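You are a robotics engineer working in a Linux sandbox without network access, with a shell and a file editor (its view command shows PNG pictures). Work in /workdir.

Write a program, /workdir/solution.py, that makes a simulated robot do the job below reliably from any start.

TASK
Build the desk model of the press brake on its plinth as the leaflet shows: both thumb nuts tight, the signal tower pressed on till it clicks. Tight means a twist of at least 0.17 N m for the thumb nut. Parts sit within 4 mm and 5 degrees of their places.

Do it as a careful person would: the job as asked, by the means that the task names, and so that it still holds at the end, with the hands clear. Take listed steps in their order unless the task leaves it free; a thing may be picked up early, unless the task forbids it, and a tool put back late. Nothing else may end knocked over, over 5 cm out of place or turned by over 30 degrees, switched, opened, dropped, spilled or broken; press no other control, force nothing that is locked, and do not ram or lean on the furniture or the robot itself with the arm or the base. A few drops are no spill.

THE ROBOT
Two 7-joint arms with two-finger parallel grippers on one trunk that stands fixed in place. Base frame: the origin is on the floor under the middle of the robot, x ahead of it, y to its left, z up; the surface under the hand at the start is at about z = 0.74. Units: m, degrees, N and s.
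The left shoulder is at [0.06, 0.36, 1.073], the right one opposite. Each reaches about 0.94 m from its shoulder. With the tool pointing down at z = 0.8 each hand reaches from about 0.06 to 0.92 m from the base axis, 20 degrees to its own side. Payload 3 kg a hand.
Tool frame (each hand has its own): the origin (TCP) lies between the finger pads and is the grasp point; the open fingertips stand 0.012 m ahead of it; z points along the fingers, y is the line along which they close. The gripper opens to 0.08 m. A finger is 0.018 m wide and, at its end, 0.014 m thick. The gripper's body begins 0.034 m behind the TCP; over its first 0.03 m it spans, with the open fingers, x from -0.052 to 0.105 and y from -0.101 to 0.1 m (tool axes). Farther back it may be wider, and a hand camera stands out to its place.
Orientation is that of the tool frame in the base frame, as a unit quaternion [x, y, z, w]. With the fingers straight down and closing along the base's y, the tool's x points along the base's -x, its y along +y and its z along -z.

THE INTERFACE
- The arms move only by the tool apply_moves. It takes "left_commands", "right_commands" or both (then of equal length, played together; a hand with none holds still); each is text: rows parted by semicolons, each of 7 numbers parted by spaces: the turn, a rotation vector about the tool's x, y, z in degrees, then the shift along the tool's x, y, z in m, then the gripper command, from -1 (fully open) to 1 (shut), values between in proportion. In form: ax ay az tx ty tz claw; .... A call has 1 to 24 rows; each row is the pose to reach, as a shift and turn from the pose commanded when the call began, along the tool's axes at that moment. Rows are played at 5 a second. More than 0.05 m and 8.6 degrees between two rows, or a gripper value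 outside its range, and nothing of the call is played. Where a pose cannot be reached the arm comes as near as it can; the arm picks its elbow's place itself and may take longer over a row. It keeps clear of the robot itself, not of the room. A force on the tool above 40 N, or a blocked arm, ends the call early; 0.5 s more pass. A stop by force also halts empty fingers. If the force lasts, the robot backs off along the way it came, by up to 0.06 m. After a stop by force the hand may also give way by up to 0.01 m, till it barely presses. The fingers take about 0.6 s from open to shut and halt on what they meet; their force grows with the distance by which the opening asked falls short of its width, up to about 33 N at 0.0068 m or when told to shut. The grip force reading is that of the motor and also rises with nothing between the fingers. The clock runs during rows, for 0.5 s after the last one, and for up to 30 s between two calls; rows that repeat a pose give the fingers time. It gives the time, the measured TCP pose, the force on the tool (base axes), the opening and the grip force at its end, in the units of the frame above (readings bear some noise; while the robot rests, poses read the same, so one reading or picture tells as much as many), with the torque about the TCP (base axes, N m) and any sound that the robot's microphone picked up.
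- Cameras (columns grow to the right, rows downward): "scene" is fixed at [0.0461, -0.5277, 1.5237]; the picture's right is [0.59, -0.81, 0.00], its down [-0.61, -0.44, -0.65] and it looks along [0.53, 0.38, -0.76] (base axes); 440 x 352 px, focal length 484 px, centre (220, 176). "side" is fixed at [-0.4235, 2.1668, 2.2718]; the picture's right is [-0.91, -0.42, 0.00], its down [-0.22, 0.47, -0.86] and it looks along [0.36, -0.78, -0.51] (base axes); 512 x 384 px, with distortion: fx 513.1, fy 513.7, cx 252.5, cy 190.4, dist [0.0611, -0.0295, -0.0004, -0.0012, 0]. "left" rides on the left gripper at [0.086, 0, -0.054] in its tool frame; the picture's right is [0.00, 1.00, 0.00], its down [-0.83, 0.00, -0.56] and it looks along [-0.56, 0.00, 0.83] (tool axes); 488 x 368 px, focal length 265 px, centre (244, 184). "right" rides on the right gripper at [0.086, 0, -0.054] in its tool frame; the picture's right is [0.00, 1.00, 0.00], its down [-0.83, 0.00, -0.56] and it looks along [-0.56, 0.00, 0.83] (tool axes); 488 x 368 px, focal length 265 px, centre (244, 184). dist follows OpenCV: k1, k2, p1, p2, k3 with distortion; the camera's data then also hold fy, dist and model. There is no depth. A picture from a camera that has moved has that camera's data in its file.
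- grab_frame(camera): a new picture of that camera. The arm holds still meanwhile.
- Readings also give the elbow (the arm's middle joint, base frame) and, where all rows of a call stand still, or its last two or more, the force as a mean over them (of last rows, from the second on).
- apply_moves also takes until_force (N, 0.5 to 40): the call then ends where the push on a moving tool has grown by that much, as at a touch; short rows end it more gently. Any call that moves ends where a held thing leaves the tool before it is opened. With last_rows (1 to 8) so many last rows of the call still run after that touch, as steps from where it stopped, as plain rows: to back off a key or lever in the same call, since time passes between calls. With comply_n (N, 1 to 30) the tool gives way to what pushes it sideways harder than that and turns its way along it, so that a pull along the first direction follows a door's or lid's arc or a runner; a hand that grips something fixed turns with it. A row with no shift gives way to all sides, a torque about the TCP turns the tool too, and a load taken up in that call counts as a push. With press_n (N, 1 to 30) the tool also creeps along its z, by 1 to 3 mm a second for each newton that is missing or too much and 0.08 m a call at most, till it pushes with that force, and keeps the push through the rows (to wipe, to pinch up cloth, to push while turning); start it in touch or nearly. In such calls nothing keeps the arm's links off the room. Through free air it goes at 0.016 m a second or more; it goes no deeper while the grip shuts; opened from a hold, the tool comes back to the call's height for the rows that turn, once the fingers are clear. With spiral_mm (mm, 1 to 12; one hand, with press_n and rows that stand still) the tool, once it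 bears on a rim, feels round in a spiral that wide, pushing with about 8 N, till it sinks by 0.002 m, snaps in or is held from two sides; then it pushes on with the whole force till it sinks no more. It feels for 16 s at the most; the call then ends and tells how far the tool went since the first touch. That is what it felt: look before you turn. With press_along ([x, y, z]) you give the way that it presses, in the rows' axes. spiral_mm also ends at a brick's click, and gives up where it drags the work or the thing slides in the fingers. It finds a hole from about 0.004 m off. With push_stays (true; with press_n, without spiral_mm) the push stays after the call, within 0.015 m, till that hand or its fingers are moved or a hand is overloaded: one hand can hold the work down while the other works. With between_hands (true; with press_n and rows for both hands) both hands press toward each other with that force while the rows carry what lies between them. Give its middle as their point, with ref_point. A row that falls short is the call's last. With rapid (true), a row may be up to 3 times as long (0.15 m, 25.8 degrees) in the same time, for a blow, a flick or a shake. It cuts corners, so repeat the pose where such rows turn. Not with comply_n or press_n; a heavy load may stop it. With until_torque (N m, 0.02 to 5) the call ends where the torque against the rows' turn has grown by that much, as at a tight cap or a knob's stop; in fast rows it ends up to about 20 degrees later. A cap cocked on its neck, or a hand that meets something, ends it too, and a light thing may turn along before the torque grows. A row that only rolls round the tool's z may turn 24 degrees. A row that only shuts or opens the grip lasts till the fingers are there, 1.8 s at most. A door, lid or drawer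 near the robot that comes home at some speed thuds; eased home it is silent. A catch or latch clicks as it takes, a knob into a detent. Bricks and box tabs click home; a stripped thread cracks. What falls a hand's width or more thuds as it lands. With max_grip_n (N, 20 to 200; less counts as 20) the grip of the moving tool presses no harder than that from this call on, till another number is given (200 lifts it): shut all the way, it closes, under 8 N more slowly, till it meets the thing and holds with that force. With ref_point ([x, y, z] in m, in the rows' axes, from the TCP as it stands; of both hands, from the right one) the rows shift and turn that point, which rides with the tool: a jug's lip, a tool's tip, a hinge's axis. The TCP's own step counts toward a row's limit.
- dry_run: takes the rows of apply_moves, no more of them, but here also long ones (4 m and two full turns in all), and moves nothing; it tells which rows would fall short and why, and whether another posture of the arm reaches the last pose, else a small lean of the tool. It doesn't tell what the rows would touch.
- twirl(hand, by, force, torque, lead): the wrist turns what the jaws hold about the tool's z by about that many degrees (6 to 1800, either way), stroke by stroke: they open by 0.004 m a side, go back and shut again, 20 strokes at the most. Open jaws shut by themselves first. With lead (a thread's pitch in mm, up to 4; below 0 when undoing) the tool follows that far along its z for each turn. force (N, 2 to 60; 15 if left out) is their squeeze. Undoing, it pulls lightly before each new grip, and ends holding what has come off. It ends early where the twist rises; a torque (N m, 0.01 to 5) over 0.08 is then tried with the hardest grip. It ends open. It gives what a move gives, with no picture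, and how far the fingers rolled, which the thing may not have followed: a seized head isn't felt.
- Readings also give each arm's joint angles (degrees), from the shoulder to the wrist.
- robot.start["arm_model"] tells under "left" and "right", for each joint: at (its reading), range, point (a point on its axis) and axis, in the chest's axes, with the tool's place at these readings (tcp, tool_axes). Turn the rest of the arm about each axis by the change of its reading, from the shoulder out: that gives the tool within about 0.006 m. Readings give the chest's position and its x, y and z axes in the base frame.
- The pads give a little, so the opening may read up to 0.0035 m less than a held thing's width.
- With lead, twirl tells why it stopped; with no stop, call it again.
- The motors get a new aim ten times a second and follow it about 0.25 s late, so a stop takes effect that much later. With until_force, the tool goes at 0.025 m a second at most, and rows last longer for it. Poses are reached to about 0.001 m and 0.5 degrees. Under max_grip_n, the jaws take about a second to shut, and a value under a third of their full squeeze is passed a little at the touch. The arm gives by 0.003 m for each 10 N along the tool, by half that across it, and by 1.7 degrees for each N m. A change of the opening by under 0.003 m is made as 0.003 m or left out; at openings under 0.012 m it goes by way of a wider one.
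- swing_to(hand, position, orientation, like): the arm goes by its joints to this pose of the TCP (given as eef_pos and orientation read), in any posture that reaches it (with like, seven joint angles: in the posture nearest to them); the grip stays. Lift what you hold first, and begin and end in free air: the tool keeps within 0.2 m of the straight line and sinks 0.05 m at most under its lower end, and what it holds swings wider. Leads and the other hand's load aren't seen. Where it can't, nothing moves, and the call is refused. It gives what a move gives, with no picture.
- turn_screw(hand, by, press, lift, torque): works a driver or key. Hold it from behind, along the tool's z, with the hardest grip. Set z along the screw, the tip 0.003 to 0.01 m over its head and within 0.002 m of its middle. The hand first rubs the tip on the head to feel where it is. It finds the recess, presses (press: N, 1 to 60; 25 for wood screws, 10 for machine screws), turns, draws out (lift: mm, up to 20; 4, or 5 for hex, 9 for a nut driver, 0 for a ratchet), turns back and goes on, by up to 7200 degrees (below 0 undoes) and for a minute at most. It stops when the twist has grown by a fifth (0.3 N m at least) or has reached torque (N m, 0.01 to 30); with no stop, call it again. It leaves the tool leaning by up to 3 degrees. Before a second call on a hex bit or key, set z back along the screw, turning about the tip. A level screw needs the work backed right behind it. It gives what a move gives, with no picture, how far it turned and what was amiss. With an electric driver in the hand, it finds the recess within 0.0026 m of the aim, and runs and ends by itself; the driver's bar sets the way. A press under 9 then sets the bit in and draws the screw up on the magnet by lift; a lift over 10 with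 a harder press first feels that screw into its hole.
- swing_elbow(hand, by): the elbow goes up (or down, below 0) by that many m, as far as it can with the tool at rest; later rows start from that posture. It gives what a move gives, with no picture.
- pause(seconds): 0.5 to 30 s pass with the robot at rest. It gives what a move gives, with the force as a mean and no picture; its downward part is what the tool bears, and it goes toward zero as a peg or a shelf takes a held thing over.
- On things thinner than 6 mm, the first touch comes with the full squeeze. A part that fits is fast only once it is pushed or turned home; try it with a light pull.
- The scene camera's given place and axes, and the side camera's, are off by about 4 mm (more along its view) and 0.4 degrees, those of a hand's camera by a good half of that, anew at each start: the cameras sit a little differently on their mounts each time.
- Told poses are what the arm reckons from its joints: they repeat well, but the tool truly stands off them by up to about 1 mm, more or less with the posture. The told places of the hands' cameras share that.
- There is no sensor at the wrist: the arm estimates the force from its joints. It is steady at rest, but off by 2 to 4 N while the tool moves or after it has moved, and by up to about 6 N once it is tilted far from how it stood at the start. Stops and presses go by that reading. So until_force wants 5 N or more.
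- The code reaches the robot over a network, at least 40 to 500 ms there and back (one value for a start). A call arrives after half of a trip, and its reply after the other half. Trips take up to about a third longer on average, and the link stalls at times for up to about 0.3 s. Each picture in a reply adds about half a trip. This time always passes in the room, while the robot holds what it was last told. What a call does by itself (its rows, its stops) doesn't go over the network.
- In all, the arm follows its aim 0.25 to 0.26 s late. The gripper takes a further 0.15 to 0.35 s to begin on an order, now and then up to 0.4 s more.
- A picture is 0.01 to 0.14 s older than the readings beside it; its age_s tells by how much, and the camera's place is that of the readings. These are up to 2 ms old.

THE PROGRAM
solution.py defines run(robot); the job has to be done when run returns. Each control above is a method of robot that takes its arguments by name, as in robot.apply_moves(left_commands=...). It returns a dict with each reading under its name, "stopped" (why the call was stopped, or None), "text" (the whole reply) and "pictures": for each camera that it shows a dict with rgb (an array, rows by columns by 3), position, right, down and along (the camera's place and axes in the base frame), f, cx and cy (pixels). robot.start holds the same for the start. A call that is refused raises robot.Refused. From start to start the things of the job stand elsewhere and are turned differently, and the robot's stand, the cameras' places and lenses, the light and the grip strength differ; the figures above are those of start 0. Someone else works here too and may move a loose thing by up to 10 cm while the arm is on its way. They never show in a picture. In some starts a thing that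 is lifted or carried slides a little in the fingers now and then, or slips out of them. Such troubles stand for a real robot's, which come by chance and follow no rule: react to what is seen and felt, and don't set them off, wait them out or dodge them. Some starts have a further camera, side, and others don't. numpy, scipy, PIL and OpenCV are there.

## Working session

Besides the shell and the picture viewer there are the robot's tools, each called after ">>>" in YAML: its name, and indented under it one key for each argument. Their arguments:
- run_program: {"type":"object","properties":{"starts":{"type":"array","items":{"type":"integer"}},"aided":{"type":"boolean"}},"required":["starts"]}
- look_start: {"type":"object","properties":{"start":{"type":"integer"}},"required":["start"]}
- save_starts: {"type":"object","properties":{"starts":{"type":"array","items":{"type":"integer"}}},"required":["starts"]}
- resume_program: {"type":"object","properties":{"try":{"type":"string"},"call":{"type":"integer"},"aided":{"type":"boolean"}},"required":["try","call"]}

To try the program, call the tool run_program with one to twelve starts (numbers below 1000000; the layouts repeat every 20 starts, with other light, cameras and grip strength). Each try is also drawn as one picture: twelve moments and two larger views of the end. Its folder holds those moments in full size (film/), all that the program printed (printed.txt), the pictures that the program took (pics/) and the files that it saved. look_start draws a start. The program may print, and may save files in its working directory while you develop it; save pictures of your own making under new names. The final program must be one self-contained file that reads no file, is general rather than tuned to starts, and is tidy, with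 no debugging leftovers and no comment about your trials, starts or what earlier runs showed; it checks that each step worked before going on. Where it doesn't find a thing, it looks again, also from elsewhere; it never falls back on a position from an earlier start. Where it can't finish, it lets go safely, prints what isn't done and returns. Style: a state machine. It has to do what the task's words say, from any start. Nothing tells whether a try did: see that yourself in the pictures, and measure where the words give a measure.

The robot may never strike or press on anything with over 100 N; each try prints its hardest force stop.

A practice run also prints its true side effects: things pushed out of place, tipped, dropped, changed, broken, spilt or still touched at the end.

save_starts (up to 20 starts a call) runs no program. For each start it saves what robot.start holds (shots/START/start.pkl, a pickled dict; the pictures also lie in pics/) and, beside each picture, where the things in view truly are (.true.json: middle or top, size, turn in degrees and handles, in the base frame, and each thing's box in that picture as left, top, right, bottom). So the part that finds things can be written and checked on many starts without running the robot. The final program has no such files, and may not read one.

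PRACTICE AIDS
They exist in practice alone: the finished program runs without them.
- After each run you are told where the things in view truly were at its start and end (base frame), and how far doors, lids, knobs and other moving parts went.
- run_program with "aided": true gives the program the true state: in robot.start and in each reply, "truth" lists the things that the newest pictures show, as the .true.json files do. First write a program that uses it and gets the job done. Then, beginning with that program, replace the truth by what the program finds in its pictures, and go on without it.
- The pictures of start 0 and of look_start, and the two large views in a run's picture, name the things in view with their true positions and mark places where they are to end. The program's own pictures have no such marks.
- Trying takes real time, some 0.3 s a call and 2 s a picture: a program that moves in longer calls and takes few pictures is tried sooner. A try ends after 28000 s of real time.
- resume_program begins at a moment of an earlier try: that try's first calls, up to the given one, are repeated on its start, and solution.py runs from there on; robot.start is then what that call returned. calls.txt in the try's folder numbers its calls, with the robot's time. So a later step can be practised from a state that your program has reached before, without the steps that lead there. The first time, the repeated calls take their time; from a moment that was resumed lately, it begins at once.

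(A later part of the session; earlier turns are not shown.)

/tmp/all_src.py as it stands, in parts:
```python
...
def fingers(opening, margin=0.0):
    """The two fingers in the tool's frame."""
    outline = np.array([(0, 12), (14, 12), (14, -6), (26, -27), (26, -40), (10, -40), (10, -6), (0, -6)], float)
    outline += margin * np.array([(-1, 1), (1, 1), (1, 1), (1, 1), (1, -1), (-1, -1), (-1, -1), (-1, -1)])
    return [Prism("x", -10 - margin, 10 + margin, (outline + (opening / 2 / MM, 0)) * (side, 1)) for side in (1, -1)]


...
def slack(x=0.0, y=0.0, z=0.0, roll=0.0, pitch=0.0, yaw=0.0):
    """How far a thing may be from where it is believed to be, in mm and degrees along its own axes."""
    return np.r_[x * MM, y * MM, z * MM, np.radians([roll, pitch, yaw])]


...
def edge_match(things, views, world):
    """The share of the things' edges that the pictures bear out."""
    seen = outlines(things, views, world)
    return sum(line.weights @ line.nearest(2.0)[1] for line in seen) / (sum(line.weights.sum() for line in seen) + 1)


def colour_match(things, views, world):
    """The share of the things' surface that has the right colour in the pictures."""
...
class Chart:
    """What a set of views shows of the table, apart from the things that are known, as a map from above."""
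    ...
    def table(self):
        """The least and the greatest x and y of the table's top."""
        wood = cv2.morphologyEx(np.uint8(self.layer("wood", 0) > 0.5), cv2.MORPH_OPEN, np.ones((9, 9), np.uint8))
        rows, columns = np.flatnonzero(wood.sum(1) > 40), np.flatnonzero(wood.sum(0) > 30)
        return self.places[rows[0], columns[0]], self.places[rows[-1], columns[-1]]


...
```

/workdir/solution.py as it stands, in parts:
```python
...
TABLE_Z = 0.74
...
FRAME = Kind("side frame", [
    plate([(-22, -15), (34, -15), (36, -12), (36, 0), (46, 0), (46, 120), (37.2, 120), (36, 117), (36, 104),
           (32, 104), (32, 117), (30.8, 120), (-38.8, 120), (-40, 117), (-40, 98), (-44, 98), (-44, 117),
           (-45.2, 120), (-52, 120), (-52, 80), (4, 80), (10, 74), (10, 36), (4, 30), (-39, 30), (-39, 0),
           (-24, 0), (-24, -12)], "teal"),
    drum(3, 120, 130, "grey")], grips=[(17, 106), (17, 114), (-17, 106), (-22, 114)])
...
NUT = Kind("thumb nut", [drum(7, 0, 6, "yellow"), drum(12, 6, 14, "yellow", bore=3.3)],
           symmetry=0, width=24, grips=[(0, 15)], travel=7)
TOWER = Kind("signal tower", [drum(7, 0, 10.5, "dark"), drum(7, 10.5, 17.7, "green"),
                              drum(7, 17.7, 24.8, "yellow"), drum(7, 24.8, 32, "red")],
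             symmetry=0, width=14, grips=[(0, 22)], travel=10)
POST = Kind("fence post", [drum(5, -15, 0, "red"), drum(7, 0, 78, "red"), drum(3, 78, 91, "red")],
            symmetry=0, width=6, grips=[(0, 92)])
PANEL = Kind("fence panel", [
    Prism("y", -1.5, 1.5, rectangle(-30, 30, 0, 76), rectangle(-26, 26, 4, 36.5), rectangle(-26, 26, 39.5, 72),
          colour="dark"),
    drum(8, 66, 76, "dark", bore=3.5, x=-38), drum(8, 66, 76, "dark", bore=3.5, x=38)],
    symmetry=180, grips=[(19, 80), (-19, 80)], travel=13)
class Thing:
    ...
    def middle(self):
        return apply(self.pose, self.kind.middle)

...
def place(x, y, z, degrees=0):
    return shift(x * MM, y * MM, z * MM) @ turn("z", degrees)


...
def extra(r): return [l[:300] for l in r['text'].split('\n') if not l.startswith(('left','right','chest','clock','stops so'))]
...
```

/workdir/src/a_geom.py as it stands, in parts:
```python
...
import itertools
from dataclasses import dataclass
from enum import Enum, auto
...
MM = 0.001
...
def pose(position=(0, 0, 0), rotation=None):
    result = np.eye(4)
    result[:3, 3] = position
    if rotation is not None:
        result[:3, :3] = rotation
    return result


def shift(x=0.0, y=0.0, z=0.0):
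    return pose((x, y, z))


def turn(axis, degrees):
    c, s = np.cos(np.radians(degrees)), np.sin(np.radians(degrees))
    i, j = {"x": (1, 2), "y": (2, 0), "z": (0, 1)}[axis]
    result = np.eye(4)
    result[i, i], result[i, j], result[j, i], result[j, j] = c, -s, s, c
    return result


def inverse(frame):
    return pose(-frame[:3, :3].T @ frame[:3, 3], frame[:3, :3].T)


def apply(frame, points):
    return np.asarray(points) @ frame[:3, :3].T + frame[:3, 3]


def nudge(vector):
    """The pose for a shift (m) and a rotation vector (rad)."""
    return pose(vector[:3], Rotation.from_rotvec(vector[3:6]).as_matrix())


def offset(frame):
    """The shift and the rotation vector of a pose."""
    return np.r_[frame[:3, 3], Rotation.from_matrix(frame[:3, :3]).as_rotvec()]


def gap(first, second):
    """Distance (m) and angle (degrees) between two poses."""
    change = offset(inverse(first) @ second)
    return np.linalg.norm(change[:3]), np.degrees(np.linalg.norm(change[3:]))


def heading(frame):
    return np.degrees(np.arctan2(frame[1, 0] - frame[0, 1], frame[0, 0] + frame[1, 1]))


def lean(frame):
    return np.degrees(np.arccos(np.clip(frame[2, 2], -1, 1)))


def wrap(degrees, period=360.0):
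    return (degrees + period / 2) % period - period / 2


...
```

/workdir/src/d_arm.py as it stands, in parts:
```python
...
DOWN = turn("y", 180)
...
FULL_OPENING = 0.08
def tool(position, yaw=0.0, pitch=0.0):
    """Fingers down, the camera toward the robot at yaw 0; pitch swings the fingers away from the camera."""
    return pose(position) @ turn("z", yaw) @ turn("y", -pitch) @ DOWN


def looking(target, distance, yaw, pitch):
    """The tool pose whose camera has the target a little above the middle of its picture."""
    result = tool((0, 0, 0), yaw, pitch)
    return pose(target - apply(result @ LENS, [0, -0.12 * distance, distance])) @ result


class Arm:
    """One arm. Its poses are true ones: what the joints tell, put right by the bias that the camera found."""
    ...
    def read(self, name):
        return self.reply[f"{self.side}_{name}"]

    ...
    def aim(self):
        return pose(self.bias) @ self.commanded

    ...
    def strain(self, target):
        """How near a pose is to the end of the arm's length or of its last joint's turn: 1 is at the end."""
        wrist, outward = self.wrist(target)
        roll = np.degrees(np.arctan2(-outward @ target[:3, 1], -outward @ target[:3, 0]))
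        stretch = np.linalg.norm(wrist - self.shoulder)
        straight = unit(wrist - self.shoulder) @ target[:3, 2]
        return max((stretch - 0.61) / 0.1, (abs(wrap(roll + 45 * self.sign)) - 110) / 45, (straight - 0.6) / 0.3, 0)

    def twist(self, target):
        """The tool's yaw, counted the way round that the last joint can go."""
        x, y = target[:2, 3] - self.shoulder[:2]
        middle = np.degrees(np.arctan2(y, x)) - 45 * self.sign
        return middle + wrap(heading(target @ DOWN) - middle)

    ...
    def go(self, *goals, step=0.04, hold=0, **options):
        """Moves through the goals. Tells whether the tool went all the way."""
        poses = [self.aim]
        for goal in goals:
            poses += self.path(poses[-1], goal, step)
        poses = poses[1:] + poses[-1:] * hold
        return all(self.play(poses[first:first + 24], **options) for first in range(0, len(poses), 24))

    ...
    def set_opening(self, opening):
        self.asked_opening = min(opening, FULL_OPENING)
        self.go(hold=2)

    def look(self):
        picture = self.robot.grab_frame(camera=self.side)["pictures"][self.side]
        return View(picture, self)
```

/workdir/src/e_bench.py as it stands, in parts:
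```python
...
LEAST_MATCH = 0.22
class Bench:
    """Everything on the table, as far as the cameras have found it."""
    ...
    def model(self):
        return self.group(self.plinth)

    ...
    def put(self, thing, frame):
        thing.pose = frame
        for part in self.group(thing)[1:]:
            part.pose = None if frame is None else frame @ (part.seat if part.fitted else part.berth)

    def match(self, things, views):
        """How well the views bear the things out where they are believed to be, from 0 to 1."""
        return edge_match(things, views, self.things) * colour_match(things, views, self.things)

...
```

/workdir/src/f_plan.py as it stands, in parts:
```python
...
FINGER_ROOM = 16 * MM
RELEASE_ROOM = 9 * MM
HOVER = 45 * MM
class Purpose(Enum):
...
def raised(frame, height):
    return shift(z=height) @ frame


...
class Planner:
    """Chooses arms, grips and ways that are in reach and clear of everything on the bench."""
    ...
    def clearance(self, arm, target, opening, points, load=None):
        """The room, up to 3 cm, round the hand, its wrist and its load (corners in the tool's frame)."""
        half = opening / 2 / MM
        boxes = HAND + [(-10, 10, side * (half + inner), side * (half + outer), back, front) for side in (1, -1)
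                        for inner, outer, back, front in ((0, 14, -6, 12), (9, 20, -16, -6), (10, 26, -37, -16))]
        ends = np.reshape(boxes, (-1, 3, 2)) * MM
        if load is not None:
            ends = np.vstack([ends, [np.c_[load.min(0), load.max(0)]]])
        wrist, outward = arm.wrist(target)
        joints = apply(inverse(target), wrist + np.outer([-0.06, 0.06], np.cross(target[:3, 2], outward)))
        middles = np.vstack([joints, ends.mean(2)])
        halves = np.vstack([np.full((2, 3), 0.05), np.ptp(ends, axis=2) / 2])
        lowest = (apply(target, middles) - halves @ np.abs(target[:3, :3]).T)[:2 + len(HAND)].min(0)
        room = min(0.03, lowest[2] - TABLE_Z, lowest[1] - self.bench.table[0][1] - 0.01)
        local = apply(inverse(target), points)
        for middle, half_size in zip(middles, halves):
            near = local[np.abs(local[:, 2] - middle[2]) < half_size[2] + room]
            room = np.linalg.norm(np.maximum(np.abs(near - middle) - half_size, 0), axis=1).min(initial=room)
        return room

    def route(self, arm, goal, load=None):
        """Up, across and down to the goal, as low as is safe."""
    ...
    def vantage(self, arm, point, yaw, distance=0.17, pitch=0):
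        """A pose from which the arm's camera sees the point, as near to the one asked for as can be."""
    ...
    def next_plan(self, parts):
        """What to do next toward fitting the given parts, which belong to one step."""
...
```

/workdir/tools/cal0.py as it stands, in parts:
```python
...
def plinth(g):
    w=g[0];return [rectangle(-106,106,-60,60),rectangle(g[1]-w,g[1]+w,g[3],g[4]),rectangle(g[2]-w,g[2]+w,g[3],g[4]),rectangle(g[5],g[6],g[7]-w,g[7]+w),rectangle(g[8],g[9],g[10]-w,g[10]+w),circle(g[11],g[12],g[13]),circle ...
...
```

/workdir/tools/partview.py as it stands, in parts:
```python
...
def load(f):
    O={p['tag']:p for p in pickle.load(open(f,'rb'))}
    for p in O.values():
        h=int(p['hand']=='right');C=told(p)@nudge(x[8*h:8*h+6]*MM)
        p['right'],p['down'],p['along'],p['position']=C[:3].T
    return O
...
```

```bash
cd /workdir && python - <<'E'
s=open('src/f_plan.py').read()
s=s.replace("RELEASE_ROOM = 9 * MM","RELEASE_ROOM = 6 * MM").replace("(10, 26, -37, -16)","(10, 25.5, -37, -16)")
open('src/f_plan.py','w').write(s)
s=open('src/d_arm.py').read()
s=s.replace('''    def look(self):''','''    def holds(self, width):
        return max(1.2 * MM, width - 3.6 * MM) < self.read("opening") < width + 1.5 * MM

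    def twirl(self, **options):
        self.reply = self.robot.twirl(hand=self.side, **options)
        self.commanded = self.told
        self.asked_opening = self.read("opening")

    def look(self):''')
open('src/d_arm.py','w').write(s)
E
cat > src/g_job.py <<'E'
# ---------------------------------------------------------------- the job

SURVEY_SPOTS = [(0.52, 0.33, -25), (0.76, 0.33, -12), (0.76, 0.11, 0), (0.52, 0.08, -25)]
ORBIT = [(65, 0), (-20, 20), (-20, -25), (-100, 0), (-165, -15)]
SIDE_STEPS = [(0, 0), (0, 0), (1.2, 0), (-1.2, 0), (0, 1), (0, -1), (2.5, 0), (-2.5, 0)]
TRIES_PER_PART = 7


class State(Enum):
    SURVEY = auto()
    CHOOSE = auto()
    SEARCH = auto()
    APPROACH = auto()
    GRASP = auto()
    TOW = auto()
    CARRY = auto()
    SET_DOWN = auto()
    INSERT = auto()
    TIGHTEN = auto()
    PRESS = auto()
    INSPECT = auto()
    FINISH = auto()
    DONE = auto()


class Job:
    """The state machine. Each state is the method of its name, which returns the next state."""

    def __init__(self, robot):
        self.robot = robot
        self.arms = [Arm(robot, "left"), Arm(robot, "right")]
        self.bench = Bench()
        self.planner = Planner(self.bench, self.arms)
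        self.plan = None
        self.sought = None
        self.in_hand = None
        self.tries = Counter()

    def run(self, state=State.SURVEY):
        while state is not State.DONE:
            state = getattr(self, state.name.lower())()

    # ------------------------------------------------------------ moves that several states share

    def travel(self, arm, goal, load=None):
        for other in self.arms:
            if other is not arm and gap(other.aim, other.rest)[0] > 0.02:
                other.go(*self.planner.route(other, other.rest))
        return arm.go(*self.planner.route(arm, goal, load), step=0.04 if load is None else 0.03, hold=3)

    def look_at(self, arm, point, yaw, **wishes):
        arm.asked_opening = FULL_OPENING
        self.travel(arm, self.planner.vantage(arm, point, yaw, **wishes))
        return arm.look()

    def overview(self, yaw=0):
        """Pictures of the whole table, from high above everything on it."""
        views = []
        for arm in self.arms:
            arm.asked_opening = FULL_OPENING
            arm.go(raised(arm.aim, max(0, 1.05 - arm.aim[2, 3])))
            arm.go(arm.rest)
        for arm in self.arms:
            for x, y, pitch in SURVEY_SPOTS:
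                arm.go(looking((x, y * arm.sign, TABLE_Z), 0.39, yaw * arm.sign, pitch), hold=3)
                views.append(arm.look())
            arm.go(arm.rest)
        return views

    def follow_hand(self):
        self.plan.part.pose = self.plan.arm.pose @ self.in_hand

    def let_go(self):
        arm = self.plan.arm
        arm.set_opening(max(arm.read("opening"), self.plan.width) + RELEASE_ROOM)
        arm.go(raised(arm.aim, HOVER), step=0.01)

    def lost(self):
        self.let_go()
        self.sought = self.plan.part
        return State.SEARCH

    # ------------------------------------------------------------ the states

    def survey(self):
        """Finds everything on the table and calibrates the cameras on the plinth."""
        bench = self.bench
        views = self.overview()
        bench.table = Chart(views, []).table()
        large = [bench.plinth, *bench.racks, bench.leaflet]
        if not all([bench.search(thing, views) for thing in large]):
            return State.FINISH
        close = [self.look_at(arm, bench.plinth.middle, yaw * arm.sign, distance=0.23, pitch=pitch)
                 for arm in self.arms for yaw, pitch in ORBIT]
        if not calibrate(self.arms, bench.plinth, views + close, bench.things):
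            return State.FINISH
        for rack in bench.racks:
            align(bench.group(rack), views, bench.things, slack(6, 6, yaw=2))
        for part in bench.parts:
            if part.pose is None:
                bench.search(part, views)
        return State.CHOOSE

    def choose(self):
        """Plans the next move of the leaflet's first unfinished step."""
        step = next((step for step in self.bench.steps if not all(part.fitted for part in step)), [])
        parts = [part for part in step if not part.fitted]
        if not parts:
            return State.FINISH
        self.sought = next((part for part in parts if part.pose is None), None)
        if self.sought:
            return State.SEARCH
        self.plan = self.planner.next_plan(parts)
        if not self.plan:
            return State.FINISH
        self.tries[self.plan.part] += 1
        return State.APPROACH if self.tries[self.plan.part] <= TRIES_PER_PART else State.FINISH

    def search(self):
        """Looks for a thing round the spot where it was last seen, then all over the table."""
        thing, bench = self.sought, self.bench
        if thing.pose is not None:
            arm = min(self.arms, key=lambda arm: arm.strain(tool(thing.middle)) - arm.sign * thing.middle[1])
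            views = [self.look_at(arm, thing.middle, yaw * arm.sign, distance=0.24) for yaw in (30, -60)]
            if bench.recognise(thing, views) or bench.search(thing, views):
                return State.CHOOSE
        for yaw in (0, -35):
            if bench.search(thing, self.overview(yaw)):
                return State.CHOOSE
        return State.FINISH

    def approach(self):
        """Goes over the part and makes sure that it is still there."""
        plan, bench = self.plan, self.bench
        arm, part = plan.arm, plan.part
        part.pose = plan.start
        arm.asked_opening = plan.width + FINGER_ROOM
        if not self.travel(arm, raised(plan.start @ plan.grip, HOVER)):
            return State.CHOOSE
        views = [arm.look()]
        self.sought = bench.plinth if part.fitted else part.rack or part
        align(bench.group(self.sought), views, bench.things, slack(6, 6, 0.6, yaw=6 * bool(self.sought.kind.symmetry)))
        if self.sought is not part:
            align([part], views, bench.things, slack(0.6, 0.6, roll=1.5, pitch=1 * (part.kind is POST)))
        if bench.match([part], views) < LEAST_MATCH:
            return State.SEARCH
        return State.GRASP

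    def grasp(self):
        """Takes the part and, unless it serves as a handle, lifts it clear."""
        plan = self.plan
        arm, part = plan.arm, plan.part
        if not arm.go(part.pose @ plan.grip, step=0.005, until_force=10):
            return self.lost()
        arm.set_opening(0)
        if not arm.holds(plan.width):
            return self.lost()
        missed = (inverse(arm.pose) @ part.pose @ plan.grip)[:3, 3]
        self.in_hand = pose(missed * (1, 0, 1)) @ inverse(plan.grip)
        if plan.purpose is Purpose.TOW:
            return State.TOW
        part.rack = None
        arm.go(raised(arm.aim, HOVER), step=0.006)
        return State.CARRY if arm.holds(plan.width) else self.lost()

    def tow(self):
        """Slides the plinth by the plate in the fingers."""
        plan, bench = self.plan, self.bench
        before = plan.arm.pose
        plan.arm.go(raised(plan.goal @ inverse(plan.start) @ plan.arm.aim, -0.5 * MM), step=0.004, hold=2)
        bench.put(bench.plinth, shift(*(plan.arm.pose - before)[:2, 3]) @ bench.plinth.pose)
        self.let_go()
        self.sought = bench.plinth
        return State.SEARCH

    def carry(self):
        """Brings the part over its goal."""
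        plan = self.plan
        self.follow_hand()
        over = raised(plan.goal @ pose(plan.part.kind.bypass), 0.016)
        self.travel(plan.arm, over @ inverse(self.in_hand), plan.part)
        self.follow_hand()
        if not plan.arm.holds(plan.width):
            return self.lost()
        return State.INSERT if plan.purpose is Purpose.FIT else State.SET_DOWN

    def set_down(self):
        """Stands the part on the table."""
        plan = self.plan
        goal = plan.goal @ inverse(self.in_hand)
        plan.arm.go(raised(goal, 0.014), step=0.01)
        plan.arm.go(raised(goal, -1 * MM), step=0.0015, until_force=6)
        plan.part.pose = plan.goal
        self.let_go()
        return State.CHOOSE

    def take_aim(self):
        """Sees the model and the held part in one picture. Returns the part's place, or None if the model has gone."""
        plan, bench = self.plan, self.bench
        views = [plan.arm.look()]
        self.follow_hand()
        align(bench.model, views, bench.things, slack(3, 3, 0.8, yaw=1.5))
        if bench.match(bench.model, views) < LEAST_MATCH:
            return None
        bearers = plan.part.bearers
        places = []
        for bearer in bearers:
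            if bearer is not bench.plinth:
                align([bearer], views, bench.things, slack(0.6, 0.6, roll=0.6, pitch=0.6 * (bearer.kind is POST)))
            places.append(offset(inverse(bench.plinth.pose @ plan.part.seat) @ bearer.pose @ inverse(bearer.seat) @ plan.part.seat))
        bench.check_hold(plan.part, views)
        self.in_hand = inverse(plan.arm.pose) @ plan.part.pose
        return bench.plinth.pose @ plan.part.seat @ nudge(np.mean(places, 0) * (1, 1, 0, 0, 0, 1))

    def insert(self):
        """Lowers the part into its place, and tries again a little to one side when it lands on an edge."""
        plan = self.plan
        arm, kind = plan.arm, plan.part.kind
        for aside in SIDE_STEPS:
            seat = self.take_aim()
            if seat is None:
                return State.FINISH
            goal = seat @ inverse(self.in_hand)
            goal = shift(*apply(turn("z", arm.twist(goal)), (*aside, 0)) * MM) @ goal
            arm.go(raised(pose(seat[:3, :2] @ kind.bypass[:2]) @ goal, kind.travel + 0.008), step=0.006)
            arm.go(raised(goal, kind.travel + 0.004), step=0.002, hold=1)
            arm.go(raised(goal, -1.5 * MM), step=0.0015, until_force=7)
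            if not arm.holds(plan.width):
                return self.lost()
            left = arm.pose[2, 3] - goal[2, 3]
            if kind is NUT:
                return State.TIGHTEN
            if kind is TOWER:
                return State.PRESS
            if left < 3 * MM:
                break
            arm.go(raised(goal, kind.travel + 0.014), step=0.005, hold=2)
        self.follow_hand()
        self.let_go()
        return State.INSPECT

    def tighten(self):
        arm = self.plan.arm
        arm.go(hold=4, press_n=6, spiral_mm=3)
        for _ in range(4):
            arm.twirl(by=900, force=15, torque=0.25, lead=1.0)
            if "twist" in arm.reply["text"]:
                break
        self.follow_hand()
        self.let_go()
        return State.INSPECT

    def press(self):
        arm = self.plan.arm
        arm.go(hold=4, press_n=26, spiral_mm=3)
        self.follow_hand()
        self.let_go()
        return State.INSPECT

    def inspect(self):
        """Checks from another side that the part sits in its place."""
        arm, part, bench = self.plan.arm, self.plan.part, self.bench
        part.pose = bench.plinth.pose @ part.seat
        yaw = arm.twist(arm.aim)
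        views = [self.look_at(arm, part.middle, yaw - 55 * np.sign(yaw + 45 * arm.sign))]
        align(bench.model, views, bench.things, slack(3, 3, 1, yaw=1.5))
        part.pose = bench.plinth.pose @ part.seat
        part.fitted = bench.seated(part, views)
        self.sought = part
        return State.CHOOSE if part.fitted else State.SEARCH

    def finish(self):
        """Takes the hands clear and tells what is left undone."""
        for arm in self.arms:
            self.travel(arm, arm.rest)
        undone = [part.kind.name for part in self.bench.parts if not part.fitted]
        print("Not done: " + ", ".join(undone) if undone else "The model is built.")
        return State.DONE


def run(robot):
    Job(robot).run()
E
cat >> src/e_bench.py <<'E'

    def recognise(self, thing, views):
        """Looks for the thing near where it is believed to be. Tells whether it was found."""
        before, group = thing.pose, self.group(thing)
        align(group, views, self.things, slack(12, 12, yaw=10 * bool(thing.kind.symmetry)))
        if self.match(group, views) > 0.35:
            return True
        self.put(thing, before)
        return False

    def check_hold(self, part, views):
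        """Finds how the part sits between the fingers, in case it has slid."""
        gripped = part.pose
        turns = bool(part.kind.symmetry)
        align([part], views, self.things, slack(0.6, 0.6, 0.4, 0.4, 0.4, 0.5 * turns))
        steady, score = part.pose, self.match([part], views)
        part.pose = raised(gripped, -4 * MM)
        align([part], views, self.things, slack(4, 0.6 if turns else 4, 8, 0.4, 0.4, 0.5 * turns))
        if self.match([part], views) < score * 1.08:
            part.pose = steady

    def seated(self, part, views):
        """Tells whether the views show the part in its place on the model."""
        align([part], views, self.things, slack(2, 2, 2, 1.5, 1.5, 1.5 * bool(part.kind.symmetry)))
        distance, angle = gap(self.plinth.pose @ part.seat, part.pose)
        return self.match([part], views) > LEAST_MATCH and distance < 3 * MM and angle < 4
E
sed -i 's/^from dataclasses/from collections import Counter\nfrom dataclasses/' src/a_geom.py
cat > dev/hooks.py <<'E'


# ================================================================ development hooks
import pickle as _pk, time as _time, sys as _sys, types as _types, copy as _copy, io as _io, base64 as _b64, zlib as _zl
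cv2.setNumThreads(1)
np.set_printoptions(precision=2, suppress=True, linewidth=200)
_LOG = open('log.txt', 'w'); _D = _types.SimpleNamespace(n=0, job=None, views=0, truth=None, clock=0, depth=0, state=None)
_K = np.array([1e3, 1e3, 1e3, 57.3, 57.3, 57.3])
def _log(*a): print(*a, file=_LOG, flush=True)
class _P(_pk.Pickler):
    def persistent_id(s, o):
        if isinstance(o, _Spy): return ('robot', '')
        if isinstance(o, Kind): return ('g', [k for k, v in _G.items() if v is o][0])
        if isinstance(o, Enum): return (type(o).__name__, o.name)
        if isinstance(o, type) and _G.get(o.__name__) is o: return ('g', o.__name__)
class _U(_pk.Unpickler):
    def persistent_load(s, p): return _D.robot if p[0] == 'robot' else _G[p[1]] if p[0] == 'g' else _G[p[0]][p[1]]
_G = globals()
def _dumps(o):
    b = _io.BytesIO(); _P(b).dump(o); return b.getvalue()
class _Spy:
    def __init__(s, r): s.r = r; s.start = r.start; s.Refused = r.Refused
    def __getattr__(s, name):
        def call(**k):
            _D.n += 1
            try: r = getattr(s.r, name)(**k)
            except s.Refused as e: _log('   REFUSED', name, e); raise
            _D.truth = r.pop('truth', None) or _D.truth
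            if name == 'grab_frame':
                _D.views += 1
                with open('views.pkl', 'ab') as f: _pk.dump(dict(pic=r['pictures'][k['camera']], side=k['camera'], job=_dumps(_D.job), truth=_D.truth, state=_D.state, n=_D.views), f)
                _log('   #%d view %d %s' % (_D.n, _D.views, k['camera'])); return r
            side = k.get('hand') or ('left' if 'left_commands' in k else 'right'); _D.clock = r.get('clock', _D.clock)
            ex = [l[:260] for l in r['text'].split('\n') if not l.startswith(('left_', 'right_', 'left joints', 'right joints', 'chest', 'clock', 'stops so'))]
            if name == 'dry_run': _log('   dry', ex); return r
            _log('   #%d %.0fs %s' % (_D.n, _D.clock, side[0]), {a: b for a, b in k.items() if 'commands' not in a and a != 'hand'} or '', np.array(r[side + '_eef_pos']) * 1e3, 'F', np.array(r[side + '_force']), 'Mz', r[side + '_moment'][2], 'o %.1f' % (r[side + '_opening'] * 1e3), *ex)
            return r
        return call
def _truth_err(t):
    if not _D.truth or t.pose is None: return ''
    c = [u for u in _D.truth if u['name'].endswith(t.kind.name)]
    if not c: return ''
    u = min(c, key=lambda u: np.linalg.norm(u['centre'] - t.middle))
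    return 'truth-est %s yaw %.0f tilt %s' % (t.pose[:3, :3].T @ (u['centre'] - t.middle) * 1e3, wrap(u['yaw'] + 90 * (t.kind in (FRAME, PANEL)) - heading(t.pose), t.kind.symmetry or .01), u['tilt'])
_align = align
def align(things, views, world, bounds, *a, **k):
    p = things[0].pose; r = _align(things, views, world, bounds, *a, **k)
    if not _D.depth: _log('     align', things[0].kind.name, len(things), offset(inverse(p) @ things[0].pose) * _K, 'e %.2f c %.2f' % (edge_match(things, views, world), colour_match(things, views, world)), _truth_err(things[0]))
    return r
def _quiet(f, say):
    def g(*a, **k):
        _D.depth += 1; t = _time.process_time(); r = f(*a, **k); _D.depth -= 1; _log('    ', say(r, *a), '%.1fs' % (_time.process_time() - t)); return r
    return g
Bench.search = _quiet(Bench.search, lambda r, b, t, v, *a: 'search %s %s' % (t.kind.name, (t.middle, round(heading(t.pose)), round(lean(t.pose)), round(b.match(b.group(t), v), 2), _truth_err(t)) if r else None))
calibrate = _quiet(calibrate, lambda r, arms, *a: 'calibrate %s %s' % (r, [str(np.r_[offset(x.mount) * _K, x.bias * 1e3]) for x in arms]))
_play = Arm.play
def _play2(s, poses, **k):
    r = _play(s, poses, **k); _log('        err', (s.pose - poses[-1])[:3, 3] * 1e3, '' if r else 'NOT ARRIVED q%s' % s.read('joint angles')); return r
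Arm.play = _play2
def _wrap(name):
    f = getattr(Job, name)
    def g(s):
        _D.job = s; _D.state = name; p = s.plan
        if name == 'choose' and _STOP(s): name2 = 'finish'; _log('STOP'); open('ck_%d.pkl' % _D.n, 'wb').write(_dumps(s)); return State.FINISH
        if name in ('choose', 'insert', 'finish'): open('ck_%d.pkl' % _D.n, 'wb').write(_dumps(s))
        d = ''
        if name == 'approach': d = '%s %s %s cost %.1f pitch %.0f grip %s' % (p.purpose.name, p.part.kind.name, p.arm.side, p.cost, lean(p.grip @ DOWN), p.grip[:3, 3] * 1e3)
        elif name == 'search': d = s.sought.kind.name
        elif p and name != 'choose': d = p.part.kind.name
        _log(name.upper(), d, '@%d t=%.0f cpu=%.0f' % (_D.n, _D.clock, _time.process_time()))
        return f(s)
    setattr(Job, name, g)
for _s in State:
    if _s.name != 'DONE': _wrap(_s.name.lower())
_STOP = lambda job: False
_CK = None
def run(robot):
    _D.robot = r = _Spy(robot)
    if _CK:
        _D.n = _CK[0]; job = _U(_io.BytesIO(_zl.decompress(_b64.b64decode(_CK[1])))).load(); state = State[_CK[2]]
        for k, v in vars(Job(r)).items(): vars(job).setdefault(k, v)
    else: job, state = Job(r), State.SURVEY
    job.run(state)
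E
cat > build.py <<'E'
"""build.py [final] | [dev] [extra.py ...] [ck=runs/X/ck_N.pkl:STATE]"""
import sys,glob,base64,zlib,re
src='\n\n'.join(open(f).read() for f in sorted(glob.glob('/workdir/src/*.py')))
if 'final' not in sys.argv:
    src+=open('/workdir/dev/hooks.py').read()
    for a in sys.argv[1:]:
        if a.startswith('ck='):
            f,st=a[3:].split(':');src+='_CK = (%s, %r, %r)\n'%(re.search(r'ck_(\d+)',f)[1],base64.b64encode(zlib.compress(open(f,'rb').read())),st)
        elif a.endswith('.py'): src+=open(a).read()
        else: src+=a+'\n'
open('/workdir/solution.py','w').write(src);compile(src,'solution.py','exec');print(len(src.split('\n')),'lines')
E
python build.py
```

```text
1367 lines
```

>>> run_program:
  starts: [30,36,41]
  aided: true

```text
start 30: the program ran to its end; ended at 242 s after 104 calls; force stops 0; side effects: none; picture: runs/010_start30/film.png
truly, at the start (base frame, m): model plinth middle [0.682, 0.004, 0.749], turned -61.0 degrees; model bed middle [0.635, 0.255, 0.772], turned -90.0 degrees; model die middle [0.478, 0.182, 0.748], turned 62.0 degrees; model back gauge middle [0.578, 0.255, 0.774], turned -90.0 degrees; side frame middle [0.668, -0.177, 0.815], turned -102.0 degrees; side frame middle [0.657, -0.226, 0.815], turned -102.0 degrees; tie bar middle [0.685, 0.255, 0.762], turned -90.0 degrees; model ram middle [0.734, 0.255, 0.775], turned -90.0 degrees; drive housing middle [0.507, 0.021, 0.76], turned -161.0 degrees; drive housing middle [0.456, -0.014, 0.76], turned -64.0 degrees; top cover middle [0.482, -0.139, 0.754], turned 166.0 degrees; fence post middle [0.616, -0.308, 0.796], turned -102.0 degrees; fence post middle [0.679, -0.321, 0.796], turned -102.0 degrees; fence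 panel middle [0.656, -0.274, 0.781], turned -102.0 degrees; thumb nut middle [0.443, -0.229, 0.747], turned 94.0 degrees; thumb nut middle [0.634, -0.399, 0.747], turned 142.0 degrees
truly, at the end (base frame, m): model plinth middle [0.682, 0.004, 0.749], turned -61.0 degrees; model bed middle [0.662, -0.026, 0.772], turned -61.0 degrees; model die middle [0.478, 0.182, 0.748], turned 62.0 degrees; model back gauge middle [0.693, -0.008, 0.774], turned -61.0 degrees; side frame middle [0.668, -0.177, 0.815], turned -102.0 degrees; side frame middle [0.657, -0.226, 0.815], turned -102.0 degrees; tie bar middle [0.685, 0.255, 0.762], turned -90.0 degrees; model ram middle [0.734, 0.255, 0.775], turned -90.0 degrees; drive housing middle [0.507, 0.021, 0.76], turned -161.0 degrees; drive housing middle [0.456, -0.014, 0.76], turned -64.0 degrees; top cover middle [0.482, -0.139, 0.754], turned 166.0 degrees; fence post middle [0.616, -0.308, 0.796], turned -102.0 degrees; fence post middle [0.679, -0.321, 0.796], turned -102.0 degrees; fence panel middle [0.656, -0.274, 0.781], turned -102.0 degrees; thumb nut middle [0.443, -0.229, 0.747], turned 94.0 degrees; thumb nut middle [0.634, -0.399, 0.747], turned 142.0 degrees
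Not done: bed, die, side frame, side frame, ram, tie bar, drive housing, drive housing, top cover, thumb nut, thumb nut, fence post, fence post, signal tower, fence panel

start 36: the program ran to its end; ended at 284 s after 126 calls; force stops 0; side effects: pressed on wall left with the arm or base; picture: runs/010_start36/film.png
truly, at the start (base frame, m): model plinth middle [0.684, -0.029, 0.749], turned 141.0 degrees; model bed middle [0.542, 0.215, 0.772], turned -96.0 degrees; model die middle [0.461, -0.112, 0.748], turned -143.0 degrees; model back gauge middle [0.485, 0.221, 0.774], turned -96.0 degrees; side frame middle [0.684, -0.227, 0.815], turned -91.0 degrees; side frame middle [0.683, -0.277, 0.815], turned -91.0 degrees; tie bar middle [0.591, 0.21, 0.762], turned -96.0 degrees; model ram middle [0.641, 0.205, 0.775], turned -96.0 degrees; drive housing middle [0.437, 0.081, 0.76], turned 119.0 degrees; drive housing middle [0.517, 0.048, 0.76], turned 27.0 degrees; top cover middle [0.523, -0.263, 0.754], turned -119.0 degrees; fence post middle [0.657, -0.365, 0.796], turned -91.0 degrees; fence post middle [0.721, -0.366, 0.796], turned -91.0 degrees; fence panel middle [0.69, -0.324, 0.781], turned -91.0 degrees; thumb nut middle [0.437, -0.027, 0.747], turned 177.0 degrees; thumb nut middle [0.454, 0.029, 0.747], turned -37.0 degrees
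truly, at the end (base frame, m): model plinth middle [0.684, -0.029, 0.749], turned 141.0 degrees; model bed middle [0.692, 0.006, 0.772], turned -39.0 degrees; model die middle [0.461, -0.112, 0.748], turned -143.0 degrees; model back gauge middle [0.67, -0.022, 0.774], turned 141.0 degrees; side frame middle [0.684, -0.227, 0.815], turned -91.0 degrees; side frame middle [0.683, -0.277, 0.815], turned -91.0 degrees; tie bar middle [0.591, 0.21, 0.762], turned -96.0 degrees; model ram middle [0.64, 0.205, 0.775], turned -96.0 degrees; drive housing middle [0.437, 0.081, 0.76], turned 119.0 degrees; drive housing middle [0.517, 0.048, 0.76], turned 27.0 degrees; top cover middle [0.523, -0.263, 0.754], turned -119.0 degrees; fence post middle [0.657, -0.365, 0.796], turned -91.0 degrees; fence post middle [0.721, -0.366, 0.796], turned -91.0 degrees; fence panel middle [0.69, -0.324, 0.781], turned -91.0 degrees; thumb nut middle [0.437, -0.027, 0.747], turned 177.0 degrees; thumb nut middle [0.454, 0.029, 0.747], turned -37.0 degrees
Not done: bed, die, side frame, side frame, ram, tie bar, drive housing, drive housing, top cover, thumb nut, thumb nut, fence post, fence post, signal tower, fence panel

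start 41: the program ran to its end; ended at 246 s after 126 calls; force stops 0; side effects: none; picture: runs/010_start41/film.png
truly, at the start (base frame, m): model plinth middle [0.573, -0.079, 0.749], turned 134.0 degrees; model bed middle [0.571, 0.188, 0.772], turned -110.0 degrees; model die middle [0.37, -0.057, 0.748], turned 76.0 degrees; model back gauge middle [0.517, 0.208, 0.774], turned -110.0 degrees; side frame middle [0.556, -0.297, 0.815], turned -84.0 degrees; side frame middle [0.561, -0.347, 0.815], turned -84.0 degrees; tie bar middle [0.618, 0.17, 0.762], turned -110.0 degrees; model ram middle [0.664, 0.153, 0.775], turned -110.0 degrees; drive housing middle [0.419, 0.183, 0.76], turned 69.0 degrees; drive housing middle [0.344, 0.168, 0.76], turned 69.0 degrees; top cover middle [0.406, -0.426, 0.754], turned -131.0 degrees; fence post middle [0.548, -0.437, 0.796], turned -84.0 degrees; fence post middle [0.612, -0.43, 0.796], turned -84.0 degrees; fence panel middle [0.575, -0.392, 0.781], turned -84.0 degrees; thumb nut middle [0.695, -0.27, 0.747], turned -131.0 degrees; thumb nut middle [0.428, 0.012, 0.747], turned 91.0 degrees
truly, at the end (base frame, m): model plinth middle [0.573, -0.079, 0.749], turned 134.0 degrees; model bed middle [0.585, -0.046, 0.772], turned 134.0 degrees; model die middle [0.37, -0.057, 0.748], turned 76.0 degrees; model back gauge middle [0.56, -0.07, 0.774], turned 134.0 degrees; side frame middle [0.556, -0.297, 0.815], turned -84.0 degrees; side frame middle [0.561, -0.347, 0.815], turned -84.0 degrees; tie bar middle [0.618, 0.17, 0.762], turned -110.0 degrees; model ram middle [0.664, 0.153, 0.775], turned -110.0 degrees; drive housing middle [0.419, 0.183, 0.76], turned 69.0 degrees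; drive housing middle [0.344, 0.168, 0.76], turned 69.0 degrees; top cover middle [0.406, -0.426, 0.754], turned -131.0 degrees; fence post middle [0.548, -0.437, 0.796], turned -84.0 degrees; fence post middle [0.612, -0.43, 0.796], turned -84.0 degrees; fence panel middle [0.575, -0.392, 0.781], turned -84.0 degrees; thumb nut middle [0.695, -0.27, 0.747], turned -131.0 degrees; thumb nut middle [0.428, 0.012, 0.747], turned 91.0 degrees
Not done: bed, die, side frame, side frame, ram, tie bar, drive housing, drive housing, top cover, thumb nut, thumb nut, fence post, fence post, signal tower, fence panel
```

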